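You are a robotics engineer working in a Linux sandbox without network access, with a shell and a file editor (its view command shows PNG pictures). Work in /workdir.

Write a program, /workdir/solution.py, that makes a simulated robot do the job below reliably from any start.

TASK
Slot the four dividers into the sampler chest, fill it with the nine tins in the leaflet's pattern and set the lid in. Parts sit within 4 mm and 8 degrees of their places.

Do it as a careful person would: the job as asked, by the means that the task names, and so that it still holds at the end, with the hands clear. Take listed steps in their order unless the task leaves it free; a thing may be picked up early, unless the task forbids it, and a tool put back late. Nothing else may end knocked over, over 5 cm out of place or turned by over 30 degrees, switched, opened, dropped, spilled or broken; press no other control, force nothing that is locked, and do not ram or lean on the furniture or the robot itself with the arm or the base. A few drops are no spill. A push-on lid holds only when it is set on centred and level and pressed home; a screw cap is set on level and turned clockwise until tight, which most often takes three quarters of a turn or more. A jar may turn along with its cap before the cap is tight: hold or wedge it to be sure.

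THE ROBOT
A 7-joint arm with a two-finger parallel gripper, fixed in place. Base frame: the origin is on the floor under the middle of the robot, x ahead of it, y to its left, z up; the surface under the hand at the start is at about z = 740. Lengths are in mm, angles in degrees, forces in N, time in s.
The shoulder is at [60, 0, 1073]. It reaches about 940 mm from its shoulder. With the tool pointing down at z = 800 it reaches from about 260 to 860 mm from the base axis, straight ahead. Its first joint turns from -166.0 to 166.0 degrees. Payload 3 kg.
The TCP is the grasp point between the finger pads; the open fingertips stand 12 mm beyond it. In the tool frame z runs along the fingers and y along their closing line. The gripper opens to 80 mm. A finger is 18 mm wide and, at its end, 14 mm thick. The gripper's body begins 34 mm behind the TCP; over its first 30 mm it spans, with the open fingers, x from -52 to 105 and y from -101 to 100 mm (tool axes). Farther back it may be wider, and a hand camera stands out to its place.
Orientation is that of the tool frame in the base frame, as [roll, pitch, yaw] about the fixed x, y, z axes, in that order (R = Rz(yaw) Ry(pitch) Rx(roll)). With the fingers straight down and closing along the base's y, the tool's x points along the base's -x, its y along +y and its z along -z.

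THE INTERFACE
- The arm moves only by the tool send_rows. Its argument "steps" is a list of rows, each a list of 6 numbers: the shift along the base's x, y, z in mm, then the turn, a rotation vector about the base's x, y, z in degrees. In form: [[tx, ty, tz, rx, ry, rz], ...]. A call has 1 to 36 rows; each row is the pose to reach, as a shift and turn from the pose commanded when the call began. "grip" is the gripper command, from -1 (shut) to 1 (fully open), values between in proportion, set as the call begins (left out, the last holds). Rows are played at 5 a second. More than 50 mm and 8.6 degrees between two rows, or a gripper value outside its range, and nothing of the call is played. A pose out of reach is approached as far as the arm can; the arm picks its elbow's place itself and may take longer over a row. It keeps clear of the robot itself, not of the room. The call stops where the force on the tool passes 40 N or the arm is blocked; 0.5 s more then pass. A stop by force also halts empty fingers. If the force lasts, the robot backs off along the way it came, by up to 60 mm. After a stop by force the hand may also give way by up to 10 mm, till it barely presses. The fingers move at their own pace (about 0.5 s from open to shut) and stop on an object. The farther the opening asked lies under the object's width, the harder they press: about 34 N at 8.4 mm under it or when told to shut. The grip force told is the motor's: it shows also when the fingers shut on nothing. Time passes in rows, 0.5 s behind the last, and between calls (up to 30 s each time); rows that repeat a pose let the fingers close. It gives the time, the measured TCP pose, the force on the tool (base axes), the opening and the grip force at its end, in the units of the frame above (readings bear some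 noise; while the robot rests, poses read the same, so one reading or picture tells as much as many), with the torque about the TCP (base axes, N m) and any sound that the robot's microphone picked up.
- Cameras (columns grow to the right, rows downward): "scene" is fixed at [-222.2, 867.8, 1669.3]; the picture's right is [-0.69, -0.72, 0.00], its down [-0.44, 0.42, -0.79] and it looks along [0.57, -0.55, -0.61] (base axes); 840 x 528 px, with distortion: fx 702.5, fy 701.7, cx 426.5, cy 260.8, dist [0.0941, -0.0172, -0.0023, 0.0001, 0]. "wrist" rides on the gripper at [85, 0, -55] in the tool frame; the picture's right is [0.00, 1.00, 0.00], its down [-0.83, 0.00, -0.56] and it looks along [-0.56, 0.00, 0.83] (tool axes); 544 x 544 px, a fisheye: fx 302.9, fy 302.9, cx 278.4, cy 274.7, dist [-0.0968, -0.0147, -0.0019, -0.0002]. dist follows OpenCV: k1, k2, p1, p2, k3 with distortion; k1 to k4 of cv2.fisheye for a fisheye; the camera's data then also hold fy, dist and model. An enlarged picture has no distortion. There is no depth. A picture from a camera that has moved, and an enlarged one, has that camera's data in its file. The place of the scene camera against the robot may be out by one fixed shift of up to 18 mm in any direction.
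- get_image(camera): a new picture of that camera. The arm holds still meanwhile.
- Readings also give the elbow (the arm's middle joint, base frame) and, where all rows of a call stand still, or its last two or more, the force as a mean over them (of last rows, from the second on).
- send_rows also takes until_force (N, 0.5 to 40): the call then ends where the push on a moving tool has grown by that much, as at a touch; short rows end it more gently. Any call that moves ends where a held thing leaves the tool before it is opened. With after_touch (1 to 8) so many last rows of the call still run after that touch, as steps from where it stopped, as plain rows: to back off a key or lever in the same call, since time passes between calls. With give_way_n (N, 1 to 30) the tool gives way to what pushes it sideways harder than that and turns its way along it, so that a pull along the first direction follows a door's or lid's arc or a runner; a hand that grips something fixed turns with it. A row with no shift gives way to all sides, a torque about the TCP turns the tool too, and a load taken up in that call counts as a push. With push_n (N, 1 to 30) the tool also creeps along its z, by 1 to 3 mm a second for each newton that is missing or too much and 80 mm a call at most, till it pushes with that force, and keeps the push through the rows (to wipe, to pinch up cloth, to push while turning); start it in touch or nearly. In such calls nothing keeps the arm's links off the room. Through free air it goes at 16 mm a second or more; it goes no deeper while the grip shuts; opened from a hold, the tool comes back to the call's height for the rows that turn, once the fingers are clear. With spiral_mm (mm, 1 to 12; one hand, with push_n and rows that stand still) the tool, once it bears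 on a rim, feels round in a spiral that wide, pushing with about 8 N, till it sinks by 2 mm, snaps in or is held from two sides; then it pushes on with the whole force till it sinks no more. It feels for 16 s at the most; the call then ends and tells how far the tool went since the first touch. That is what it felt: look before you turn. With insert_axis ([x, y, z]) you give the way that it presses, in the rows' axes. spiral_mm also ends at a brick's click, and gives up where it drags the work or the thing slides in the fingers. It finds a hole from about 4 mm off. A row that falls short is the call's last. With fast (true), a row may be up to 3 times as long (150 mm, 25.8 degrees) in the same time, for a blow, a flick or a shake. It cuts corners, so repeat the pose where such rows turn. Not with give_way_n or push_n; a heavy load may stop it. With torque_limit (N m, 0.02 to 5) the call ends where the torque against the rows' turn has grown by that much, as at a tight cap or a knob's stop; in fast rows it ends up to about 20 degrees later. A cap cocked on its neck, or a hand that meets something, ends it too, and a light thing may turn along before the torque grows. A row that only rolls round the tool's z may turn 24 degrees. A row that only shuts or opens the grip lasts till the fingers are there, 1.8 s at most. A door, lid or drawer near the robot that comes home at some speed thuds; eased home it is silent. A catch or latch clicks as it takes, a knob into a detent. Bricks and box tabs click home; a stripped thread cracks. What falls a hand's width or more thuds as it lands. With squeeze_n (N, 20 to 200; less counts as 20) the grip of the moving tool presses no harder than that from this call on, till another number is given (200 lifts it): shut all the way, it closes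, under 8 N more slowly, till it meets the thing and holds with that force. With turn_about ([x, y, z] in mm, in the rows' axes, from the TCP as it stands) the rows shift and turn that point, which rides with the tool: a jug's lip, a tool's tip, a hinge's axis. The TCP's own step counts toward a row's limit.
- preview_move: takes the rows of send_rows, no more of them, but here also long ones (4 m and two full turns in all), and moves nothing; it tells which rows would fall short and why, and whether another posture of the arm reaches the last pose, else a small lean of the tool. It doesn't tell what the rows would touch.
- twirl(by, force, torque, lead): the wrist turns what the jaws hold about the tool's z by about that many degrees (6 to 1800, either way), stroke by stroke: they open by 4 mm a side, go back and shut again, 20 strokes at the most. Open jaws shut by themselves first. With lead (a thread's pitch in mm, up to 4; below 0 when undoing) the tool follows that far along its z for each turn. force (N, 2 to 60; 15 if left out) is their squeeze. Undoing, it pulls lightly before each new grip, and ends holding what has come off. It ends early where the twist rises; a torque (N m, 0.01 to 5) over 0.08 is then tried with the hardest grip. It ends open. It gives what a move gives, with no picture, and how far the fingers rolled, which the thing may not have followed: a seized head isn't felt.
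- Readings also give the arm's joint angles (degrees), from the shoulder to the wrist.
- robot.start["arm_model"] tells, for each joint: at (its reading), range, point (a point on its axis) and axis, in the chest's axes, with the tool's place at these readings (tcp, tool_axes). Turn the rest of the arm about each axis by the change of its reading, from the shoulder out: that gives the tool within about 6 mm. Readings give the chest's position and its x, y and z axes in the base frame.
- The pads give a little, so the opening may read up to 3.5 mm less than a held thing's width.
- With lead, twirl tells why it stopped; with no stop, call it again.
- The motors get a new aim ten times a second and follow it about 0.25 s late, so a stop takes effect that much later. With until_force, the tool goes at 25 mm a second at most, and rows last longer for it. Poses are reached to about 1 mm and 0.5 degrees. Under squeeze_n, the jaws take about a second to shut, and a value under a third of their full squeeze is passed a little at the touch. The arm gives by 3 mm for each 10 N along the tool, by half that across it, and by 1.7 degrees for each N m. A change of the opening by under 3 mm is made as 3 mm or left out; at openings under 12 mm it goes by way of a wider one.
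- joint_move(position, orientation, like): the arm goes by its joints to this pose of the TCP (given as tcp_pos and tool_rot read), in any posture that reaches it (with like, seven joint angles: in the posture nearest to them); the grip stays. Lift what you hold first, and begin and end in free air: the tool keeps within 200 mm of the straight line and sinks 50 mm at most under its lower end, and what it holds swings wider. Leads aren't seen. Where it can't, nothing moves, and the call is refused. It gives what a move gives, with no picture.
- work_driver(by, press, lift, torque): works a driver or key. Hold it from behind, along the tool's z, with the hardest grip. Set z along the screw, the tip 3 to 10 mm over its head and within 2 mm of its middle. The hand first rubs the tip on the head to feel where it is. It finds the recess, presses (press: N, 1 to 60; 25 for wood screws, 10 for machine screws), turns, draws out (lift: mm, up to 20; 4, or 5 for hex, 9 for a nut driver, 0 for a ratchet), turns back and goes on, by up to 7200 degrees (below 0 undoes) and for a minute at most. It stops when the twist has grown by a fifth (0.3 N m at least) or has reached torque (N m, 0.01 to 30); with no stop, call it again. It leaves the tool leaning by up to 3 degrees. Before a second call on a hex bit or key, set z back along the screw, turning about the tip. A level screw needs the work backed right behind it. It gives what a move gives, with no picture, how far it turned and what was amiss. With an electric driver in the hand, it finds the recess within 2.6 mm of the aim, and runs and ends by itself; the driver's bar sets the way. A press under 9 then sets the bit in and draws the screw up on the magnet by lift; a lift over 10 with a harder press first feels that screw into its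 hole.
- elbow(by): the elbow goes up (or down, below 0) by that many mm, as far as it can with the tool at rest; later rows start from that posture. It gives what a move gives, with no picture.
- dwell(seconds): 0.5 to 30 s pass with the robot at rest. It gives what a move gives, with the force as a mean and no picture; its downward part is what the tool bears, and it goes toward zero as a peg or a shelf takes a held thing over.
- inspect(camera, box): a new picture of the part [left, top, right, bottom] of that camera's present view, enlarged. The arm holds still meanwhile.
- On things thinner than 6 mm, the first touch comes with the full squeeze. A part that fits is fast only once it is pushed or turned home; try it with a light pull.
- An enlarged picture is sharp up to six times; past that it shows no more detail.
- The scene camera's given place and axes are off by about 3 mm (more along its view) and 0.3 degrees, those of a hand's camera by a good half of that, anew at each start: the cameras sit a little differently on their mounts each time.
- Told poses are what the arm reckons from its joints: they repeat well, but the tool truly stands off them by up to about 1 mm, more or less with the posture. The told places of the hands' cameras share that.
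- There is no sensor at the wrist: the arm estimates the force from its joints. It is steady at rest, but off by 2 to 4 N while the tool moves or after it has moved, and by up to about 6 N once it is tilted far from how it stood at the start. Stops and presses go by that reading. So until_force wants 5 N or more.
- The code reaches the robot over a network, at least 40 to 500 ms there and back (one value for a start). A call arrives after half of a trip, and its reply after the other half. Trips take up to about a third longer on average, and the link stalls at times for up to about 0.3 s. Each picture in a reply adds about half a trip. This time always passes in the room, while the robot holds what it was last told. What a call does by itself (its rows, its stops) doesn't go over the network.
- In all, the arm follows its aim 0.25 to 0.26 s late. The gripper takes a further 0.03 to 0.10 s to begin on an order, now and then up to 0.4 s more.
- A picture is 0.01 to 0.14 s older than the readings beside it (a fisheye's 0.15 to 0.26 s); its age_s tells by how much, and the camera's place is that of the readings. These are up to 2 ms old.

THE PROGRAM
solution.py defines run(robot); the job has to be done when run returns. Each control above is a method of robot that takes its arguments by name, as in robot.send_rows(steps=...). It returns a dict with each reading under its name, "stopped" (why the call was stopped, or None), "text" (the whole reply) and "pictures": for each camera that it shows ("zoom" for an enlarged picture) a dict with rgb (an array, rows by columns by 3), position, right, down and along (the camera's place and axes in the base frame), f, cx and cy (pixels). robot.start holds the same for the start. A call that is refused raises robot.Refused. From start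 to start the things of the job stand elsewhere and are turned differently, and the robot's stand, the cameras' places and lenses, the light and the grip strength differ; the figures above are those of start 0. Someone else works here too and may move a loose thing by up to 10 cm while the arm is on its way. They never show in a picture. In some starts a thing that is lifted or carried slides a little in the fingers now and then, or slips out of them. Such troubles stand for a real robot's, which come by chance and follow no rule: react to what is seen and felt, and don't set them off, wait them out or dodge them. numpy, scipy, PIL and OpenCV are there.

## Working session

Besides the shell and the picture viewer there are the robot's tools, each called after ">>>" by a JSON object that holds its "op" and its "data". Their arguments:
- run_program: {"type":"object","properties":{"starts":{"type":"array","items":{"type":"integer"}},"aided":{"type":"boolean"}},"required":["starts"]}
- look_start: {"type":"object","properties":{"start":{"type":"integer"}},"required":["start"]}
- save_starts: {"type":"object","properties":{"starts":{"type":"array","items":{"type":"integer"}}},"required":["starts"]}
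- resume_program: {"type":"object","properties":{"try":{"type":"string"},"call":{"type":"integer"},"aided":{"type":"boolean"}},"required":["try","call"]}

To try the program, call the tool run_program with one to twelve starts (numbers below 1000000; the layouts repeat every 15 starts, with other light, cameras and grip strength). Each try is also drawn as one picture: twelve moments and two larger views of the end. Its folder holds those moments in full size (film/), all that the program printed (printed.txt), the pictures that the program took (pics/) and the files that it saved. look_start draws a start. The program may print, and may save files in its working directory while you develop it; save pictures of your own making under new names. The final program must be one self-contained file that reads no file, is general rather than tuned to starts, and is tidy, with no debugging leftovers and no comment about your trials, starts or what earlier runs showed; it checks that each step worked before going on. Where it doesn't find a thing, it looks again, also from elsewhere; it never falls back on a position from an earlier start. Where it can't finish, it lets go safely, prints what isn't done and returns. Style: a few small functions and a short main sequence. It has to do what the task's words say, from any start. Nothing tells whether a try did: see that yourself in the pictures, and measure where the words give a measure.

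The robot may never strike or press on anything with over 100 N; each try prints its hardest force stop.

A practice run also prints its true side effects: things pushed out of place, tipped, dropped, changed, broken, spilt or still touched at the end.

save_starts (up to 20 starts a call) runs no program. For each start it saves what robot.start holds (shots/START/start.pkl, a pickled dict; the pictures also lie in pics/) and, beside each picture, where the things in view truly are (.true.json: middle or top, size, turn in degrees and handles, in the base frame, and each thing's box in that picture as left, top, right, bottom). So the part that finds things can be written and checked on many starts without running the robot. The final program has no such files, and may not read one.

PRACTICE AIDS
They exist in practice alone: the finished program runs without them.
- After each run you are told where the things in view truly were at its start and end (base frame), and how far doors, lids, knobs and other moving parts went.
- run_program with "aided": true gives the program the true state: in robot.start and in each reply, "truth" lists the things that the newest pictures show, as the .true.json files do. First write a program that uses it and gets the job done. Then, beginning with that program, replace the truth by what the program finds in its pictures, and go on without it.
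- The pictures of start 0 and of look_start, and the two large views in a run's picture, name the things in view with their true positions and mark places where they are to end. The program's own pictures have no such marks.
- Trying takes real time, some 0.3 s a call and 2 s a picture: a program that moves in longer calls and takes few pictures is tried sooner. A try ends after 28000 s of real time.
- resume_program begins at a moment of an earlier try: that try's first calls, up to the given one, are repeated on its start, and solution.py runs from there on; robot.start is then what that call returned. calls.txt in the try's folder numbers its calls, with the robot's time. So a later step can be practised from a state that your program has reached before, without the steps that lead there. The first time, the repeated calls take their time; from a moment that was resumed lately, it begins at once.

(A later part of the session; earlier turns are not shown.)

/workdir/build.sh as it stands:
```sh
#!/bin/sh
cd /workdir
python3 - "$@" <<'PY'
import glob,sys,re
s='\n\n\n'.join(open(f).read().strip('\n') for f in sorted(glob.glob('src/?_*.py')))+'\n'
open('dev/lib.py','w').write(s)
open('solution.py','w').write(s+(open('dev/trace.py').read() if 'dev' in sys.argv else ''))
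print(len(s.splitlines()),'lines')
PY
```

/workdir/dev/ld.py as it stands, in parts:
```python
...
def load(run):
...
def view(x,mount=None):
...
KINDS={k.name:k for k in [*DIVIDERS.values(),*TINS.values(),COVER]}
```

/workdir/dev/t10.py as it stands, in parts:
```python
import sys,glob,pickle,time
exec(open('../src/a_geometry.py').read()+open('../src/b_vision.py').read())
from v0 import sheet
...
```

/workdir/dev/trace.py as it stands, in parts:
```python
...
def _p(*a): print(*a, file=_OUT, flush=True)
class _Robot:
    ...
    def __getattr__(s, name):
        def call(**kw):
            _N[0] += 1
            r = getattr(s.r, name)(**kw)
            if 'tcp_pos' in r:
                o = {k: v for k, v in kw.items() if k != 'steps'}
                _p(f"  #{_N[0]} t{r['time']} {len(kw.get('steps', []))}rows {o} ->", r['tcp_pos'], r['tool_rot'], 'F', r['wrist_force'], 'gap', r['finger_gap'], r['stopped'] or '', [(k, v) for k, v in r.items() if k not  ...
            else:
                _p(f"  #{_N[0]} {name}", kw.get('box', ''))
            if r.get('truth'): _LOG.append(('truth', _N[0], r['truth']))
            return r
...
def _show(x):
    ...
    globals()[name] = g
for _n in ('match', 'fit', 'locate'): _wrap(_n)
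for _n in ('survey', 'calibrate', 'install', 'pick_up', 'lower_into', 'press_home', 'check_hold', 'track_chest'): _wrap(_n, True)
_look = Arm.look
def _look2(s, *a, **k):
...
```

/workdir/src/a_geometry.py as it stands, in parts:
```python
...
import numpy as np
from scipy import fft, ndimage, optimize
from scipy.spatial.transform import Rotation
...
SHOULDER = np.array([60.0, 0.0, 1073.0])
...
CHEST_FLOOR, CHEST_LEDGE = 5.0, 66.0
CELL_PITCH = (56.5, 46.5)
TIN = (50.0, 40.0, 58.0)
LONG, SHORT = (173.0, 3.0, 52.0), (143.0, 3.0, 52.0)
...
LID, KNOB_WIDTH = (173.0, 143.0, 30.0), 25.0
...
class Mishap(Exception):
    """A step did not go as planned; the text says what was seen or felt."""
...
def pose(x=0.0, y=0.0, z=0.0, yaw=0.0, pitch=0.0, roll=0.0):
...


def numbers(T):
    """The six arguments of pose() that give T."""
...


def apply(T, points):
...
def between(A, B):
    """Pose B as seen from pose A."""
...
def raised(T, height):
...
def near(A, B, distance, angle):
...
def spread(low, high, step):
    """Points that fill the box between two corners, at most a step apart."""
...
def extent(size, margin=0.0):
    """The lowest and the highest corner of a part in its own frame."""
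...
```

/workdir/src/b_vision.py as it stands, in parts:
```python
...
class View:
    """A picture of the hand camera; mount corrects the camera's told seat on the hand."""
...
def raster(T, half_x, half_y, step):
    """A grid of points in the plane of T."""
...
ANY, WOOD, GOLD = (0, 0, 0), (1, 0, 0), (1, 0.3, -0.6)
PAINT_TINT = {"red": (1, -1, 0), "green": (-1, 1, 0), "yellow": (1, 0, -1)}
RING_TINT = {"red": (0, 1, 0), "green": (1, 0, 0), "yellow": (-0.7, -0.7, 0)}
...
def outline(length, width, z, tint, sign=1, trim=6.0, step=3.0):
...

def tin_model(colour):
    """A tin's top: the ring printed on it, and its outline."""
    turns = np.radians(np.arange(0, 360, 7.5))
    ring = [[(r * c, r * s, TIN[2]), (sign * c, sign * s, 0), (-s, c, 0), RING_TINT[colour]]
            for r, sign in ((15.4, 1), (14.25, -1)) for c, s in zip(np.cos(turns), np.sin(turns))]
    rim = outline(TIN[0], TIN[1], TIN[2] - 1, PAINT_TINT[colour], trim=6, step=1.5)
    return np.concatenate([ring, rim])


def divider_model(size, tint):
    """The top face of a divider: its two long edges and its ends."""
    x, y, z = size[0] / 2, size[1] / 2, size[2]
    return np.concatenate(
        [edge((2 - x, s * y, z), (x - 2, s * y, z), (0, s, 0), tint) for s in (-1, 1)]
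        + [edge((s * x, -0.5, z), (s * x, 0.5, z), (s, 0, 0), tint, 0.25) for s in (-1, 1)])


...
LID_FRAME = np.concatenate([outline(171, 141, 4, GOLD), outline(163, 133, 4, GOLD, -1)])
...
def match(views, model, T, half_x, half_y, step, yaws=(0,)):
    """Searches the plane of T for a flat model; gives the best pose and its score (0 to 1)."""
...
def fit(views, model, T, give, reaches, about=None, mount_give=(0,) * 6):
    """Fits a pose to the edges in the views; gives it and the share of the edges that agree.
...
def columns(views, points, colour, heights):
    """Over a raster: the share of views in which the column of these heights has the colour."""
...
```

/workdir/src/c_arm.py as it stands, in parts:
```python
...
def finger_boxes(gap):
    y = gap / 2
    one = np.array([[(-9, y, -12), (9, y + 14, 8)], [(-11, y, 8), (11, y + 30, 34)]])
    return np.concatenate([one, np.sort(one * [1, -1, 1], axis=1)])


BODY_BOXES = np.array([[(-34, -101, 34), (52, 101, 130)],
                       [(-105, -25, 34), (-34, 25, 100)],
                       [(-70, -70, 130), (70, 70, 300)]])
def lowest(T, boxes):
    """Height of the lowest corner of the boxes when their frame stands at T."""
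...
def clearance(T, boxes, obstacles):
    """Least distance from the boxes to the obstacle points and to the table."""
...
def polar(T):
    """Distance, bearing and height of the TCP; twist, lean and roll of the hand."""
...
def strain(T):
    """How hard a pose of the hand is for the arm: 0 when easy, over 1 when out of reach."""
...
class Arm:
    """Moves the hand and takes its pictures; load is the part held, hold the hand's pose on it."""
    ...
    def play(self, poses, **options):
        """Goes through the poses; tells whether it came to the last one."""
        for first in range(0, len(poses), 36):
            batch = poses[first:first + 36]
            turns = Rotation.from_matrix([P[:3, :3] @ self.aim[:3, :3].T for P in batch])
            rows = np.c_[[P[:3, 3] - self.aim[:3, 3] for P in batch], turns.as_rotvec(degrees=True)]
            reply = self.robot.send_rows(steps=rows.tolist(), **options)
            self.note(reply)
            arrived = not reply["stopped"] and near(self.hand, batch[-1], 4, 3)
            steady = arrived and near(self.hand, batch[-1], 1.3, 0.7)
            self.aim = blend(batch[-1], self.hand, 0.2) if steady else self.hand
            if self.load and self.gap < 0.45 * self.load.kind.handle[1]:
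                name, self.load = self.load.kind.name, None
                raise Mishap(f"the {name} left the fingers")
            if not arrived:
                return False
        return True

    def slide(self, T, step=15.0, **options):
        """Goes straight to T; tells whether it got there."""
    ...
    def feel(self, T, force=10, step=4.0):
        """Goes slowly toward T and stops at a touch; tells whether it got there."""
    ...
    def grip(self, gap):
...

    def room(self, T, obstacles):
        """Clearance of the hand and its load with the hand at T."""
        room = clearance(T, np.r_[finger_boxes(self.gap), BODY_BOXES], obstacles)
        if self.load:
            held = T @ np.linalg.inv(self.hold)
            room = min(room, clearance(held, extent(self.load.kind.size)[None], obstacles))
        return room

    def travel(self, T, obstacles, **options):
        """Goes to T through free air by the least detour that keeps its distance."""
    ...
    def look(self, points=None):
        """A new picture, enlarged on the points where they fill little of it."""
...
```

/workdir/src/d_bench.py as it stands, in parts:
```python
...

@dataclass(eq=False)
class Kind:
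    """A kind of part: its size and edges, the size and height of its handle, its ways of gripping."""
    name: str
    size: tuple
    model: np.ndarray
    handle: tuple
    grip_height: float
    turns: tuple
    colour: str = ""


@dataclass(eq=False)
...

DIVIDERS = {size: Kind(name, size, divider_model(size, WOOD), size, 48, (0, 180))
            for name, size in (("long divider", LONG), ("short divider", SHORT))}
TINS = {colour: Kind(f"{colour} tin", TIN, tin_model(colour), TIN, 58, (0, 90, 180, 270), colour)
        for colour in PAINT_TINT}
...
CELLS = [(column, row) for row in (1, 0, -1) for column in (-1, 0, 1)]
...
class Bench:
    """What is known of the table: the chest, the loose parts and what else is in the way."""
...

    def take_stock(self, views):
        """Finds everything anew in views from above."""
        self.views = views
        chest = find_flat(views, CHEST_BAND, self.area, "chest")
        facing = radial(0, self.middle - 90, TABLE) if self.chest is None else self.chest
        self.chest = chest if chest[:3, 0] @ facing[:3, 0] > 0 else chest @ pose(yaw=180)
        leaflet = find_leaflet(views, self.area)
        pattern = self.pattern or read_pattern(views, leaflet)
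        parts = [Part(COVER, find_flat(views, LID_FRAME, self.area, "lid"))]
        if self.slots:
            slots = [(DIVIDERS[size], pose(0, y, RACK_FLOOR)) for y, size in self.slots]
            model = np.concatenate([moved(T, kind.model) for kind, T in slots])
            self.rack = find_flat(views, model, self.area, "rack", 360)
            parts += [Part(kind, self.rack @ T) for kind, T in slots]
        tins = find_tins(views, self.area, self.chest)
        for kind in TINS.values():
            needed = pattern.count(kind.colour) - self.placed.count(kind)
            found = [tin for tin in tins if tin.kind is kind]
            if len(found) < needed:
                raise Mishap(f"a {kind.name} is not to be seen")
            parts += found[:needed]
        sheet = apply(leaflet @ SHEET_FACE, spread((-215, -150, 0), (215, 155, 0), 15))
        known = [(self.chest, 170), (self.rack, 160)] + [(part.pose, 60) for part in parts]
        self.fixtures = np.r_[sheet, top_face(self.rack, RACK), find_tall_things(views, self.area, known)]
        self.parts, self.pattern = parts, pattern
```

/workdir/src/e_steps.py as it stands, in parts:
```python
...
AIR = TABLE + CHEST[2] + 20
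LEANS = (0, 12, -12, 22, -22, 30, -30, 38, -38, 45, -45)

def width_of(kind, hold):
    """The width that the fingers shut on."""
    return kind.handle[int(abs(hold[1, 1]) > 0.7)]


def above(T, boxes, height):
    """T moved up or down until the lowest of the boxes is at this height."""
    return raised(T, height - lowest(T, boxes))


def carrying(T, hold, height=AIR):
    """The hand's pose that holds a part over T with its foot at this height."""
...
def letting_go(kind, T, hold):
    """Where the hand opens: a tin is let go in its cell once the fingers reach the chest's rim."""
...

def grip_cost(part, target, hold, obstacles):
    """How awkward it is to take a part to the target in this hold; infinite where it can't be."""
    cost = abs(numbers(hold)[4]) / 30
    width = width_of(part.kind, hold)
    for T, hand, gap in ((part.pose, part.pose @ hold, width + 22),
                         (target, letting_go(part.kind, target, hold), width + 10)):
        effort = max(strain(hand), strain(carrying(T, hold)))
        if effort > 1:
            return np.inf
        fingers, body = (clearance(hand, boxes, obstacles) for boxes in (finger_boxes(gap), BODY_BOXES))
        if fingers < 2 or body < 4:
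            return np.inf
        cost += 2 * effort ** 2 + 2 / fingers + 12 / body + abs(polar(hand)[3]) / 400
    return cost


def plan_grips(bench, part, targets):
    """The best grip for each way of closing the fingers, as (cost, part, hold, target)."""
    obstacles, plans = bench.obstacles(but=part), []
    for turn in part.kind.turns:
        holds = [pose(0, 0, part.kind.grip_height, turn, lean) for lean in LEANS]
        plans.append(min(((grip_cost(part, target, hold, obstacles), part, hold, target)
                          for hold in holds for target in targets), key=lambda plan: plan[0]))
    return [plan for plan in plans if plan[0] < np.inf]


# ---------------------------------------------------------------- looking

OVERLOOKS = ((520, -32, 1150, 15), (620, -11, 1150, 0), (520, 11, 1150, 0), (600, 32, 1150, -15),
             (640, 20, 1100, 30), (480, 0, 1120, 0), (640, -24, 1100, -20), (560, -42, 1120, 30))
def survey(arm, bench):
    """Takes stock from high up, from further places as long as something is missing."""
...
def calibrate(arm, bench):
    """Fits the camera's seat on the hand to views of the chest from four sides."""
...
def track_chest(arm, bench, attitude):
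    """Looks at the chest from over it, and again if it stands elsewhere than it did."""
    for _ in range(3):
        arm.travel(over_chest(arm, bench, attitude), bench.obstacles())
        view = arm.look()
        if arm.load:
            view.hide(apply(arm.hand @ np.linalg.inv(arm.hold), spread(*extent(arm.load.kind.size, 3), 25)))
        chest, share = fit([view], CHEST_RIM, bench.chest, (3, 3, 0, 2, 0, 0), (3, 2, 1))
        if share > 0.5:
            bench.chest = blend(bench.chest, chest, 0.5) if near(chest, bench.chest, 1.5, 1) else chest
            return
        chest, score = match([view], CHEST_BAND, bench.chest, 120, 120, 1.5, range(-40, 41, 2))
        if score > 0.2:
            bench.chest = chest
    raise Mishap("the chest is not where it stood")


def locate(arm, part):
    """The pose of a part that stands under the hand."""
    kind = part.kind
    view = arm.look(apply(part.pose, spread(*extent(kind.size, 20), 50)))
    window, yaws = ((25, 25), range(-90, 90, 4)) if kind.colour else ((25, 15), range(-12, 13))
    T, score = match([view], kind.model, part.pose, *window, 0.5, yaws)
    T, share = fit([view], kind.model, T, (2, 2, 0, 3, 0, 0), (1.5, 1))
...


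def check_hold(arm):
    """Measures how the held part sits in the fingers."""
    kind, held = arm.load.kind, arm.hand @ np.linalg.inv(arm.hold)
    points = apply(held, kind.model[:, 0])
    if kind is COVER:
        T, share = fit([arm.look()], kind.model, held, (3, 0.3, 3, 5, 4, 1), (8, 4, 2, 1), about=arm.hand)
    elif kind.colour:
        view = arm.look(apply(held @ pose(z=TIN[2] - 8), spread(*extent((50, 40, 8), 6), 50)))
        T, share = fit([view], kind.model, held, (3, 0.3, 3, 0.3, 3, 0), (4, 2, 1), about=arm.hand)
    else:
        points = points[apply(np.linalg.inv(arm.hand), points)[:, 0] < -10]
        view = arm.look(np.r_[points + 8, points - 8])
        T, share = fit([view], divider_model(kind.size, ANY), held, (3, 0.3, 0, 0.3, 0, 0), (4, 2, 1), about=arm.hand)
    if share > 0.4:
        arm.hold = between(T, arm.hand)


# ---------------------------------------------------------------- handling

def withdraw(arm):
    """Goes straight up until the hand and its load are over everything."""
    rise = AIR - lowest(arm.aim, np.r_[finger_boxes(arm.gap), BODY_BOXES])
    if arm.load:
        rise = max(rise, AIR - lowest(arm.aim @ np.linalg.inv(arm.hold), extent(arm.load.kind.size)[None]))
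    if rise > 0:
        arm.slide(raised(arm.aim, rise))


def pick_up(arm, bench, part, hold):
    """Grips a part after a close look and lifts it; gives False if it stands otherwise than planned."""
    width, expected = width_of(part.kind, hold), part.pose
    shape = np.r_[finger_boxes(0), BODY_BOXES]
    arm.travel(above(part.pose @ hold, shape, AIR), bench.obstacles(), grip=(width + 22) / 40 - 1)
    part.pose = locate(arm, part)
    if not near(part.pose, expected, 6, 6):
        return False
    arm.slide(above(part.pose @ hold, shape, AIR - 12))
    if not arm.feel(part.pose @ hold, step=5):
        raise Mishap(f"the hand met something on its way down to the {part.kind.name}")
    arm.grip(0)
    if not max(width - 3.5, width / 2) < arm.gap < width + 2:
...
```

View /tmp/a.png

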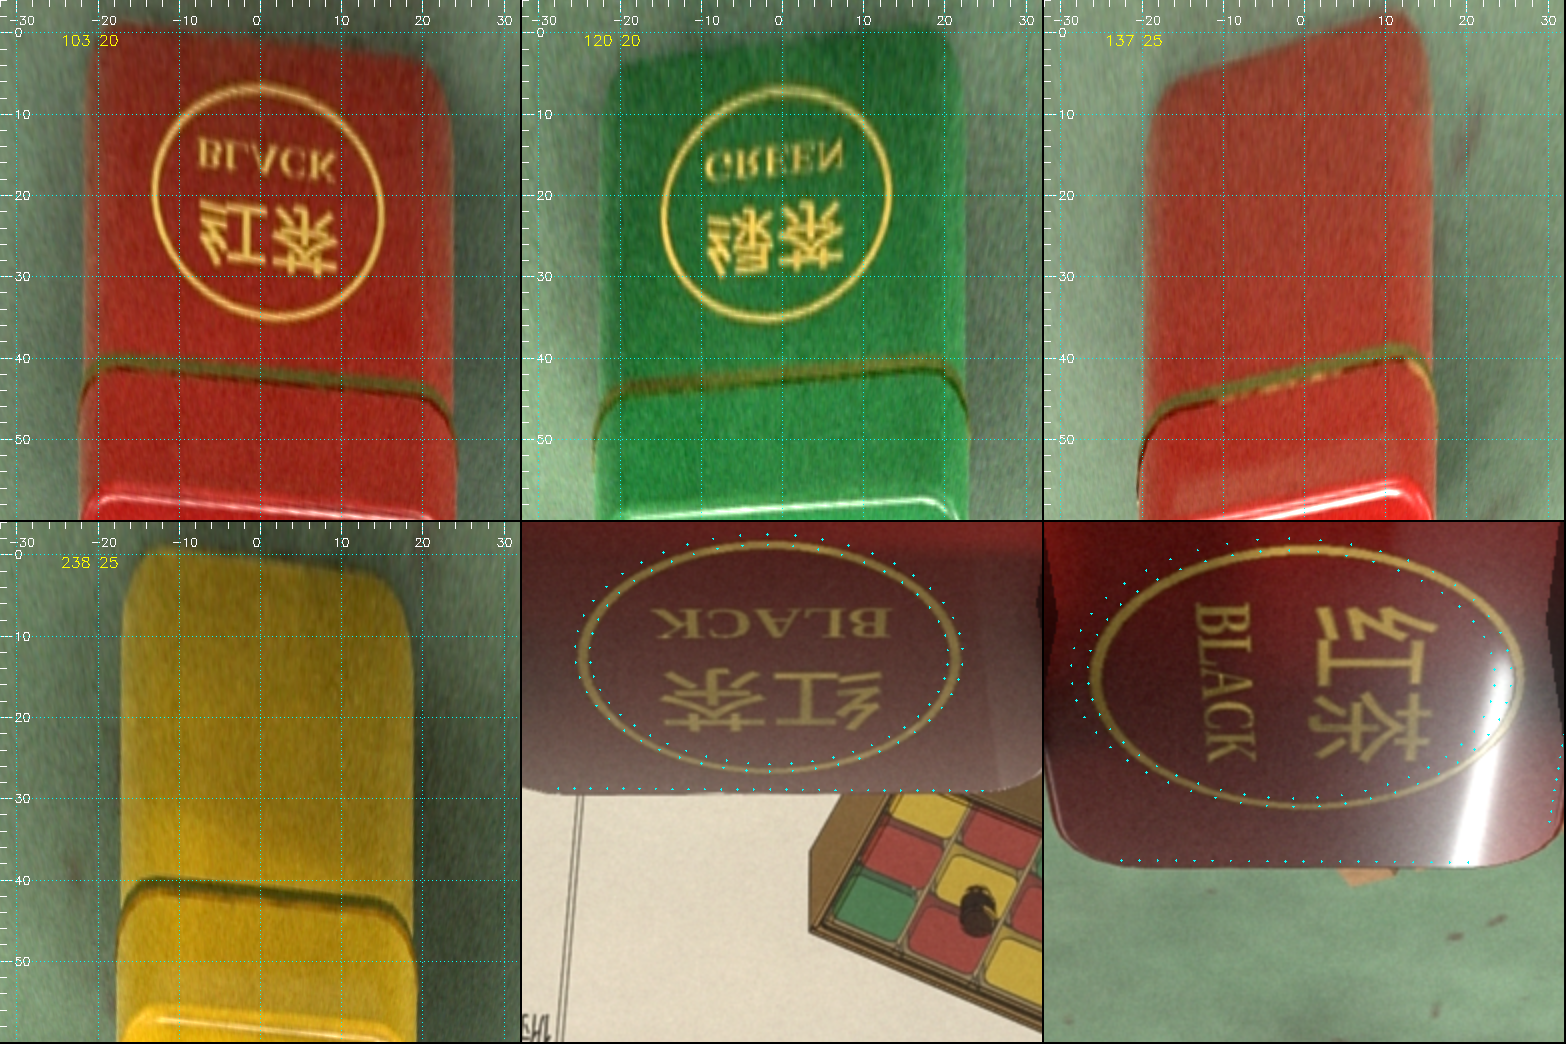

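```bash
cd /workdir; python3 - <<'EOF'
s=open('src/b_vision.py').read()
old=s[s.index('def tin_model'):s.index('def divider_model')]
new='''def ring_model(colour):
    """The ring printed on a tin's top."""
    turns = np.radians(np.arange(0, 360, 7.5))
    return np.array([[(r * c, r * s, TIN[2]), (sign * c, sign * s, 0), (-s, c, 0), RING_TINT[colour]]
                     for r, sign in ((15.2, 1), (14.25, -1))
                     for c, s in zip(np.cos(turns), np.sin(turns))])


def tin_model(colour):
    """A tin's top: its ring and the outline of its paint."""
    return np.r_[ring_model(colour), outline(48.4, 38.4, TIN[2], PAINT_TINT[colour], trim=5, step=1.5)]


'''
open('src/b_vision.py','w').write(s.replace(old,new))
EOF
./build.sh dev; cd dev; cat > t15.py <<'EOF'
from ld import *
for run in ('006_start30','006_start37'):
    for x in load(run):
        if x.pic.get('model')=='fisheye': continue
        if not x.load and x.n>80:
            t=min((t for t in x.truth if 'tin' in t['name']),key=lambda t:np.hypot(*(x.hand[:2,3]-t['centre'][:2])))
            T0=pose(*t['centre'][:2],740,t['yaw']); v=view(x)
            r=max(((match([v],k.model,T0,25,25,.5,range(-90,90,3)),k) for k in TINS.values()),key=lambda r:r[0][1])
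            T,s=fit([v],r[1].model,r[0][0],(2,2,0,3,0,0),(1.5,1))
            print('   table',x.n,r[1].name,round(r[0][1],2),numbers(between(T0,r[0][0]))[[0,1,3]],numbers(between(T0,T))[[0,1,3]],round(s,2))
        elif x.load and 'tin' in x.load:
            k=KINDS[x.load]; v=View(x.pic,x.hand,x.mount); nominal=pose(0,0,58,round(numbers(x.hold)[3]/90)*90)
            o=[]
            for off in (pose(),pose(2,0,-3,0,4),pose(-3,0,-1,0,-4),pose(0,0,6)):
                held=x.hand@off@np.linalg.inv(nominal)
                held,sc=match([v],ring_model(k.colour),held,12,12,.4)
                T,s=fit([v],ring_model(k.colour),held,(3,0.5,3,0,4,0),(1.5,1,.7),about=held@nominal)
                o.append(f"{numbers(between(x.hand,T)@nominal)[[0,1,2,4]].round(1)} {sc:.2f} {s:.2f}")
            print(x.n,k.name,*o)
EOF
python3 t15.py
```

```text
888 lines
   table 86 yellow tin 0.89 [-0.06  0.44  0.  ] [0.07 0.34 0.55] 0.82
94 yellow tin [ 0.9 -0.4 -0.3 -0.2] 0.87 0.90 [ 2.8 -0.3 -3.3  5.5] 0.40 0.40 [ 1.1 -0.4 -0.5 -0.3] 0.48 0.89 [-7.4  0.7  5.3  3.1] 0.23 0.36
101 yellow tin [ 0.5  0.  -0.3  0.4] 0.85 0.92 [ 1.2  0.1 -1.9  4.7] 0.40 0.38 [ 0.7  0.  -0.4  0.3] 0.47 0.92 [-8.1 -1.6  6.2  0.3] 0.22 0.23
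108 yellow tin [ 0.9 -0.  -0.7  0.8] 0.61 0.92 [ 1.3  0.1 -2.   4.8] 0.38 0.40 [ 1.  -0.  -0.8  0.8] 0.45 0.92 [-12.2  -2.2   8.1   5.4] 0.19 0.32
115 yellow tin [ 0.5 -0.2 -0.6  0.9] 0.61 0.93 [ 0.3 -0.2 -0.7  1.5] 0.38 0.65 [ 0.6 -0.2 -0.7  0.8] 0.46 0.93 [-8.3 -1.8  5.9  0.8] 0.20 0.21
   table 86 yellow tin 0.92 [-1.06  0.44  0.  ] [-0.9   0.58  0.3 ] 0.78
94 yellow tin [0.1 0.1 0.3 0.2] 0.88 0.95 [ 2.   0.1 -2.5  5.2] 0.42 0.45 [0.2 0.1 0.3 0.1] 0.47 0.95 [-10.8  -1.5   7.9   4.3] 0.22 0.38
   table 103 red tin 0.9 [-0.06 -0.06  0.  ] [-0.05  0.08  0.1 ] 0.76
111 red tin [0.5 0.3 0.3 0.1] 0.83 1.00 [ 2.8  0.3 -2.8  4.8] 0.38 0.50 [0.5 0.3 0.3 0.1] 0.42 1.00 [-9.1  1.9  7.   3.6] 0.19 0.52
   table 120 green tin 0.84 [ 0.44 -0.56  0.  ] [ 0.58 -0.43  0.52] 0.79
128 green tin [0.3 0.4 1.  0.2] 0.82 1.00 [ 3.   0.4 -2.5  5.4] 0.38 0.50 [0.3 0.4 1.  0.2] 0.44 1.00 [-1.   0.6  1.9  0.8] 0.22 0.70
   table 137 red tin 0.92 [ 0.44 -0.06  0.  ] [0.41 0.15 0.33] 0.79
145 red tin [ 0.7  0.6 -0.   0.1] 0.72 0.85 [ 2.6  0.7 -2.8  4.6] 0.42 0.56 [ 0.7  0.6 -0.   0.1] 0.39 0.85 [-0.3  0.7  1.6 -3.2] 0.26 0.49
152 red tin [ 1.2  0.1 -0.   0.9] 0.61 0.88 [ 2.1  0.1 -1.5  3.9] 0.40 0.51 [ 1.2  0.1 -0.   1. ] 0.37 0.86 [-0.4  0.1  2.5 -4.2] 0.28 0.49
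159 red tin [ 0.9  0.3 -0.1  1. ] 0.61 0.85 [ 2.   0.3 -1.9  4.5] 0.39 0.60 [ 1.   0.2 -0.2  0.9] 0.42 0.84 [-1.1  0.4  2.3 -2.4] 0.28 0.53
   table 168 yellow tin 0.92 [-0.06 -0.56  0.  ] [-0.21 -0.43 -0.53] 0.74
176 yellow tin [ 0.8 -0.1  0.1  0.3] 0.88 0.98 [ 2.2 -0.  -2.2  4.8] 0.38 0.40 [ 0.9 -0.1  0.   0.2] 0.49 0.98 [-2.7  0.4  3.6 -2.1] 0.23 0.33
   table 185 red tin 0.93 [-0.56 -0.56  0.  ] [-0.52 -0.61  0.55] 0.85
   table 187 red tin 0.92 [-0.06 -0.56  0.  ] [-0.14 -0.81  0.65] 0.81
195 red tin [0.5 0.4 0.4 0.2] 0.81 0.93 [ 2.7  0.4 -2.6  5.4] 0.40 0.57 [ 0.6  0.4  0.4 -0. ] 0.43 0.89 [ 0.2  0.5  1.3 -2.3] 0.27 0.58
   table 204 green tin 0.86 [-0.06  0.44  0.  ] [-0.1   0.24  0.95] 0.77
212 green tin [0.4 0.  0.7 0.3] 0.87 1.00 [ 2.5 -0.1 -2.2  5.1] 0.35 0.53 [0.4 0.  0.7 0.3] 0.44 1.00 [-0.2  0.   2.  -3.3] 0.25 0.53
   table 221 red tin 0.91 [-0.06 -0.06  0.  ] [ 0.11 -0.01  0.23] 0.76
229 red tin [0.8 0.3 0.3 0.1] 0.85 1.00 [ 3.2  0.3 -2.9  5.2] 0.37 0.50 [0.8 0.3 0.3 0.1] 0.41 1.00 [-6.7 -0.8  6.3 -0.2] 0.20 0.30
   table 238 yellow tin 0.88 [0.94 0.44 0.  ] [1.03 0.57 0.24] 0.75
246 yellow tin [0.3 0.  0.1 0.7] 0.83 0.94 [-0.2  0.1 -0.3  3.6] 0.43 0.44 [0.3 0.1 0.1 0.6] 0.46 0.94 [ 0.2  0.1  1.2 -4.5] 0.21 0.38
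```

```bash
cd /workdir; python3 - <<'EOF'
def sub(f,a,b,new):
    s=open(f).read(); i=s.index(a); j=s.index(b,i) if b else len(s); open(f,'w').write(s[:i]+new+s[j:])
def rep(f,a,b):
    s=open(f).read(); assert a in s,a; open(f,'w').write(s.replace(a,b))
C,D,E='src/c_arm.py','src/d_bench.py','src/e_steps.py'
rep(C,'[(-11, y, 8), (11, y + 30, 34)]','[(-11, y + 3, 8), (11, y + 30, 34)]')
sub(C,'    def load_points','    def room','''    def shape(self):
        return np.r_[finger_boxes(self.gap), BODY_BOXES]

    def held(self):
        """The pose of the load."""
        return self.hand @ np.linalg.inv(self.hold)

''')
rep(C,'clearance(T, np.r_[finger_boxes(self.gap), BODY_BOXES], obstacles)','clearance(T, self.shape(), obstacles)')
rep(C,'self.load.kind.handle[1]','self.load.kind.handle[1]')
sub(D,'@dataclass(eq=False)\nclass Kind','@dataclass(eq=False)\nclass Part','''@dataclass(eq=False)
class Kind:
    """A kind of part: its size, its edges, the size of its handle, and the upright holds on it."""
    name: str
    size: tuple
    model: np.ndarray
    handle: tuple
    holds: list
    colour: str = ""


''')
sub(D,'DIVIDERS = {','CELLS =','''def holds(height, turn_step, shifts=(0,)):
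    return [pose(shift, 0, height, turn) for turn in range(0, 360, turn_step) for shift in shifts]


DIVIDERS = {size: Kind(name, size, divider_model(size, WOOD), size, holds(48, 180, (0, -cell, cell)))
            for name, size, cell in (("long divider", LONG, 56.5), ("short divider", SHORT, 46.5))}
TINS = {colour: Kind(f"{colour} tin", TIN, tin_model(colour), TIN, holds(58, 90), colour)
        for colour in PAINT_TINT}
COVER = Kind("lid", LID, LID_FRAME, (KNOB_WIDTH, KNOB_WIDTH), holds(24, 30))
''')
rep(D,'''    def take_stock(''','''    def free_spot(self):
        """The roomiest spot of bare table within easy reach."""
        points = raster(self.area, 250, 400, 10)
        bare = ndimage.minimum_filter(ndimage.median_filter(columns(self.views, points, "table", [0]), 3), 7)
        distance = np.linalg.norm(points[..., :2] - SHOULDER[:2], axis=-1)
        points = points[(bare > 0.4) & (distance > 440) & (distance < 720)]
        if not len(points):
            raise Mishap("there is no bare table to put a thing on")
        room = spatial.KDTree(self.obstacles()[:, :2]).query(points[:, :2])[0]
        return pose(*points[room.argmax()])

    def take_stock(''')
rep('src/a_geometry.py','import fft, ndimage, optimize','import fft, ndimage, optimize, spatial')
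sub(E,'def width_of','def above','''def width_of(kind, hold):
    """The width of a part's handle along the closing line."""
    return KNOB_WIDTH if kind is COVER else np.abs(hold[:2, 1]) @ kind.handle[:2]


''')
sub(E,'def grip_cost','# ---------------------------------------------------------------- looking','''def grip_cost(part, target, hold, obstacles):
    """How awkward it is to take a part to the target in this hold; infinite where it can't be."""
    cost = abs(numbers(hold)[4]) / 30 + abs(hold[0, 3]) / 30
    width = width_of(part.kind, hold)
    for T, hand, gap in ((part.pose, part.pose @ hold, min(width + 22, 80)),
                         (target, letting_go(part.kind, target, hold), width + 10)):
        effort = max(strain(hand), strain(carrying(T, hold)))
        if effort > 1:
            return np.inf
        fingers, body = (clearance(hand, boxes, obstacles) for boxes in (finger_boxes(gap), BODY_BOXES))
        if fingers < 2 or body < 4:
            return np.inf
        cost += 2 * effort ** 2 + 2 / fingers + 12 / body + abs(polar(hand)[3]) / 400
    return cost


def plan_grips(bench, parts, targets, upright_holds):
    """For each part and upright hold, the best lean and target: (part, hold, target), best first."""
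    plans = []
    for part in parts:
        obstacles = bench.obstacles(but=part)
        for upright in upright_holds:
            options = [(upright @ pose(pitch=lean), target) for lean in LEANS for target in targets]
            costs = [grip_cost(part, target, hold, obstacles) for hold, target in options]
            plans.append((min(costs), part, *options[np.argmin(costs)]))
    return [plan[1:] for plan in sorted(plans, key=lambda plan: plan[0]) if plan[0] < np.inf]


''')
rep(E,'apply(arm.hand @ np.linalg.inv(arm.hold), spread','apply(arm.held(), spread')
rep(E,'range(-90, 90, 4)','range(-90, 90, 3)')
sub(E,'def check_hold',None,'''def check_hold(arm):
    """Measures how the held part sits in the fingers."""
    kind, held = arm.load.kind, arm.held()
    if kind is COVER:
        T, share = fit([arm.look()], kind.model, held, (3, 0.3, 3, 5, 4, 1), (8, 4, 2, 1), about=arm.hand)
    elif kind.colour:
        views, ring = [arm.look(apply(held, spread((-30, -30, 50), (30, 30, 60), 60)))], ring_model(kind.colour)
        slides = (raised(arm.hand, -drop) @ pose(pitch=pitch) @ np.linalg.inv(arm.hold)
                  for drop in (0, -2.5, 2.5, 5, 8) for pitch in (0, -3, 3, -6, 6, -10, 10))
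        T, _ = max((match(views, ring, T, 12, 12, 0.5) for T in slides), key=lambda found: found[1])
        T, share = fit(views, ring, T, (3, 0.5, 3, 0, 4, 0), (1.5, 1, 0.7), about=T @ arm.hold)
    else:
        points = apply(held, kind.model[:, 0])
        points = points[apply(np.linalg.inv(arm.hand), points)[:, 0] < -10]
        view = arm.look(np.r_[points + 8, points - 8])
        T, share = fit([view], divider_model(kind.size, ANY), held, (3, 0.3, 0, 0.3, 0, 0), (4, 2, 1), about=arm.hand)
    if share > 0.55:
        arm.hold = between(T, arm.hand)


# ---------------------------------------------------------------- handling

def withdraw(arm, height=AIR):
    """Goes straight up until the hand and its load are over everything."""
    rise = height - lowest(arm.aim, arm.shape())
    if arm.load:
        rise = max(rise, height - lowest(arm.held(), extent(arm.load.kind.size)[None]))
    if rise > 1:
        arm.slide(raised(arm.aim, rise))


def let_go(arm):
    top = arm.held()[2, 3] + arm.load.kind.size[2]
    arm.load = None
    arm.grip(arm.gap + 11)
    withdraw(arm, max(AIR, top + 8))


def pick_up(arm, bench, part, hold):
    """Grips a part after a close look and lifts it; gives False if it stands otherwise than planned."""
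    kind, expected = part.kind, part.pose
    width, height = width_of(kind, hold), max(AIR, expected[2, 3] + kind.size[2] + 25)
    arm.travel(above(expected @ hold, arm.shape(), height), bench.obstacles(), grip=min((width + 22) / 40 - 1, 1))
    part.pose = locate(arm, part)
    if not near(part.pose, expected, 6, 6):
        return False
    arm.slide(above(part.pose @ hold, arm.shape(), height - 12))
    if not arm.feel(part.pose @ hold, step=5):
        raise Mishap(f"the hand met something on its way down to the {kind.name}")
    arm.grip(0)
    least = width if width in kind.handle else kind.handle[1]
    if not max(least - 3.5, least / 2) < arm.gap < width + 2:
        gap = arm.gap
        arm.grip(width + 22)
        raise Mishap(f"the fingers shut to {gap} mm on the {kind.name}")
    arm.load, arm.hold = part, between(part.pose, arm.hand)
    bench.parts.remove(part)
    withdraw(arm)
    return True


def set_down(arm, bench, target):
    """Puts the load down outside the chest."""
    part = arm.load
    arm.travel(carrying(target, arm.hold), bench.obstacles())
    arm.feel(raised(target @ arm.hold, -2))
    if arm.held()[2, 3] > target[2, 3] + 15:
        withdraw(arm)
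        raise Mishap(f"something is in the way of putting the {part.kind.name} down")
    let_go(arm)
    part.pose = target
    bench.parts.append(part)


def bring_nearer(arm, bench, tins):
    """Moves a tin that no grip takes to its cell to a spot where every grip is open."""
    spot = bench.free_spot()
    targets = [spot @ pose(yaw=yaw) for yaw in range(0, 360, 45)]
    plans = plan_grips(bench, tins, targets, holds(56, 90)) or plan_grips(bench, tins, targets, holds(54, 15))
    if not plans:
        raise Mishap(f"a {tins[0].kind.name} is out of reach")
    tin, hold, target = plans[0]
    if pick_up(arm, bench, tin, hold):
        set_down(arm, bench, target)


def fetch(arm, bench, kind, seat, attempt):
    """Picks up the handiest part of a kind; gives the seat, turned as it suits the grip."""
    parts = [part for part in bench.parts if part.kind is kind]
    for _ in range(6):
        plans = plan_grips(bench, parts, [bench.chest @ seat @ pose(yaw=yaw) for yaw in (0, 180)], kind.holds)
        if plans:
            part, hold, target = plans[attempt // 2 % len(plans)]
            if pick_up(arm, bench, part, hold):
                return between(bench.chest, target)
            parts = [part]
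        elif kind.colour:
            bring_nearer(arm, bench, parts)
    raise Mishap(f"no grip takes a {kind.name} to its place")


def lower_into(arm, bench, seat):
    """Lowers the held part into its seat, looking anew each time that it catches on something."""
    kind = arm.load.kind
    for _ in range(4):
        track_chest(arm, bench, bench.chest @ seat @ arm.hold)
        target = bench.chest @ seat
        arm.travel(carrying(target, arm.hold), bench.obstacles())
        check_hold(arm)
        arm.slide(carrying(target, arm.hold, AIR - 10))
        end = letting_go(kind, target, arm.hold)
        arm.feel(end if kind.colour else raised(end, -2), step=3)
        if arm.hand[2, 3] - end[2, 3] < (3 if kind is COVER else 12):
            return
        withdraw(arm)
    raise Mishap(f"the {kind.name} catches on its way in")


def press_home(arm, kind, target):
    """Presses on a part's top with shut fingers; gives how far over its right height it lies."""
    tips = finger_boxes(0)[::2]
    corners = spread(tips[1, 0], tips[0, 1], 50) @ arm.aim[:3, :3].T
    hand = arm.aim.copy()
    hand[:3, 3] = apply(target, (arm.hold[0, 3], 0, kind.size[2]))
    hand[:3, 3] -= corners[corners[:, 2] < corners[:, 2].min() + 2].mean(0)
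    arm.slide(raised(hand, arm.aim[2, 3] - hand[2, 3]), grip=-1)
    arm.feel(raised(hand, -7), step=3)
    height = arm.hand[2, 3] - hand[2, 3]
    withdraw(arm, AIR + 15)
    return height


def install(arm, bench, kind, seat):
    """Brings a part of this kind into a seat in the chest, starting afresh after a mishap."""
    for attempt in range(5):
        try:
            if attempt:
                survey(arm, bench)
            seat = fetch(arm, bench, kind, seat, attempt)
            part = arm.load
            lower_into(arm, bench, seat)
            let_go(arm)
            if abs(press_home(arm, kind, bench.chest @ seat)) > 2.5:
                raise Mishap(f"the {kind.name} does not sit at its height")
            bench.placed.append(kind)
            if kind in DIVIDERS.values():
                bench.slots.remove(min(bench.slots, key=lambda slot: abs(slot[0] - between(bench.rack, part.pose)[1, 3])))
            return
        except Mishap as mishap:
            print(f"{kind.name}: {mishap}")
            withdraw(arm)
            if arm.load:
                set_down(arm, bench, arm.load.pose)
    raise Mishap(f"the {kind.name} could not be put in")


def assembly_steps(pattern):
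    """The parts in the leaflet's order, each with its seat in the chest's frame."""
    x, y = CELL_PITCH
    steps = [(DIVIDERS[LONG], pose(0, side * y / 2, CHEST_FLOOR)) for side in (1, -1)]
    steps += [(DIVIDERS[SHORT], pose(side * x / 2, 0, CHEST_FLOOR, 90)) for side in (-1, 1)]
    steps += [(TINS[colour], pose(column * x, row * y, CHEST_FLOOR))
              for colour, (column, row) in zip(pattern, CELLS)]
    return steps + [(COVER, pose(z=CHEST_LEDGE))]


def run(robot):
    arm, bench = Arm(robot), Bench(robot)
    try:
        survey(arm, bench)
        calibrate(arm, bench)
        for kind, seat in assembly_steps(bench.pattern):
            install(arm, bench, kind, seat)
        print("The chest is assembled.")
    except (Mishap, robot.Refused) as mishap:
        print(f"Not finished: {mishap}; {len(bench.placed)} of 14 parts are in.")
    arm.slide(raised(arm.aim, 40))
''')
rep('dev/trace.py',"r['stopped'] or '', [(k, v) for k, v in r.items() if k not in _KNOWN] or '')","(r['stopped'] or '').replace('the force on the tool changed by as much as was asked; the commanded pose now lies on the row\\'s line, as far along as the tool got', 'TOUCH'), [(k, v) for k, v in r.items() if k not in _KNOWN and not k.startswith('stopped')] or '')")
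rep('dev/trace.py',"for _n in ('match', 'fit', 'locate')","for _n in ('fit', 'locate')")
rep('dev/trace.py',"'track_chest'","'track_chest', 'set_down', 'bring_nearer'")
rep('dev/trace.py',"_look = Arm.look","""_match = match
def match(*a, **k):
    r = _match(*a, **k)
    if len(a[1]) != 96: _p('    match =', _show(r))
    return r
_look = Arm.look""")
EOF
./build.sh dev
```

```text
888 lines
Traceback (most recent call last):
  File "<stdin>", line 7, in <module>
  File "<stdin>", line 2, in sub
ValueError: substring not found
```

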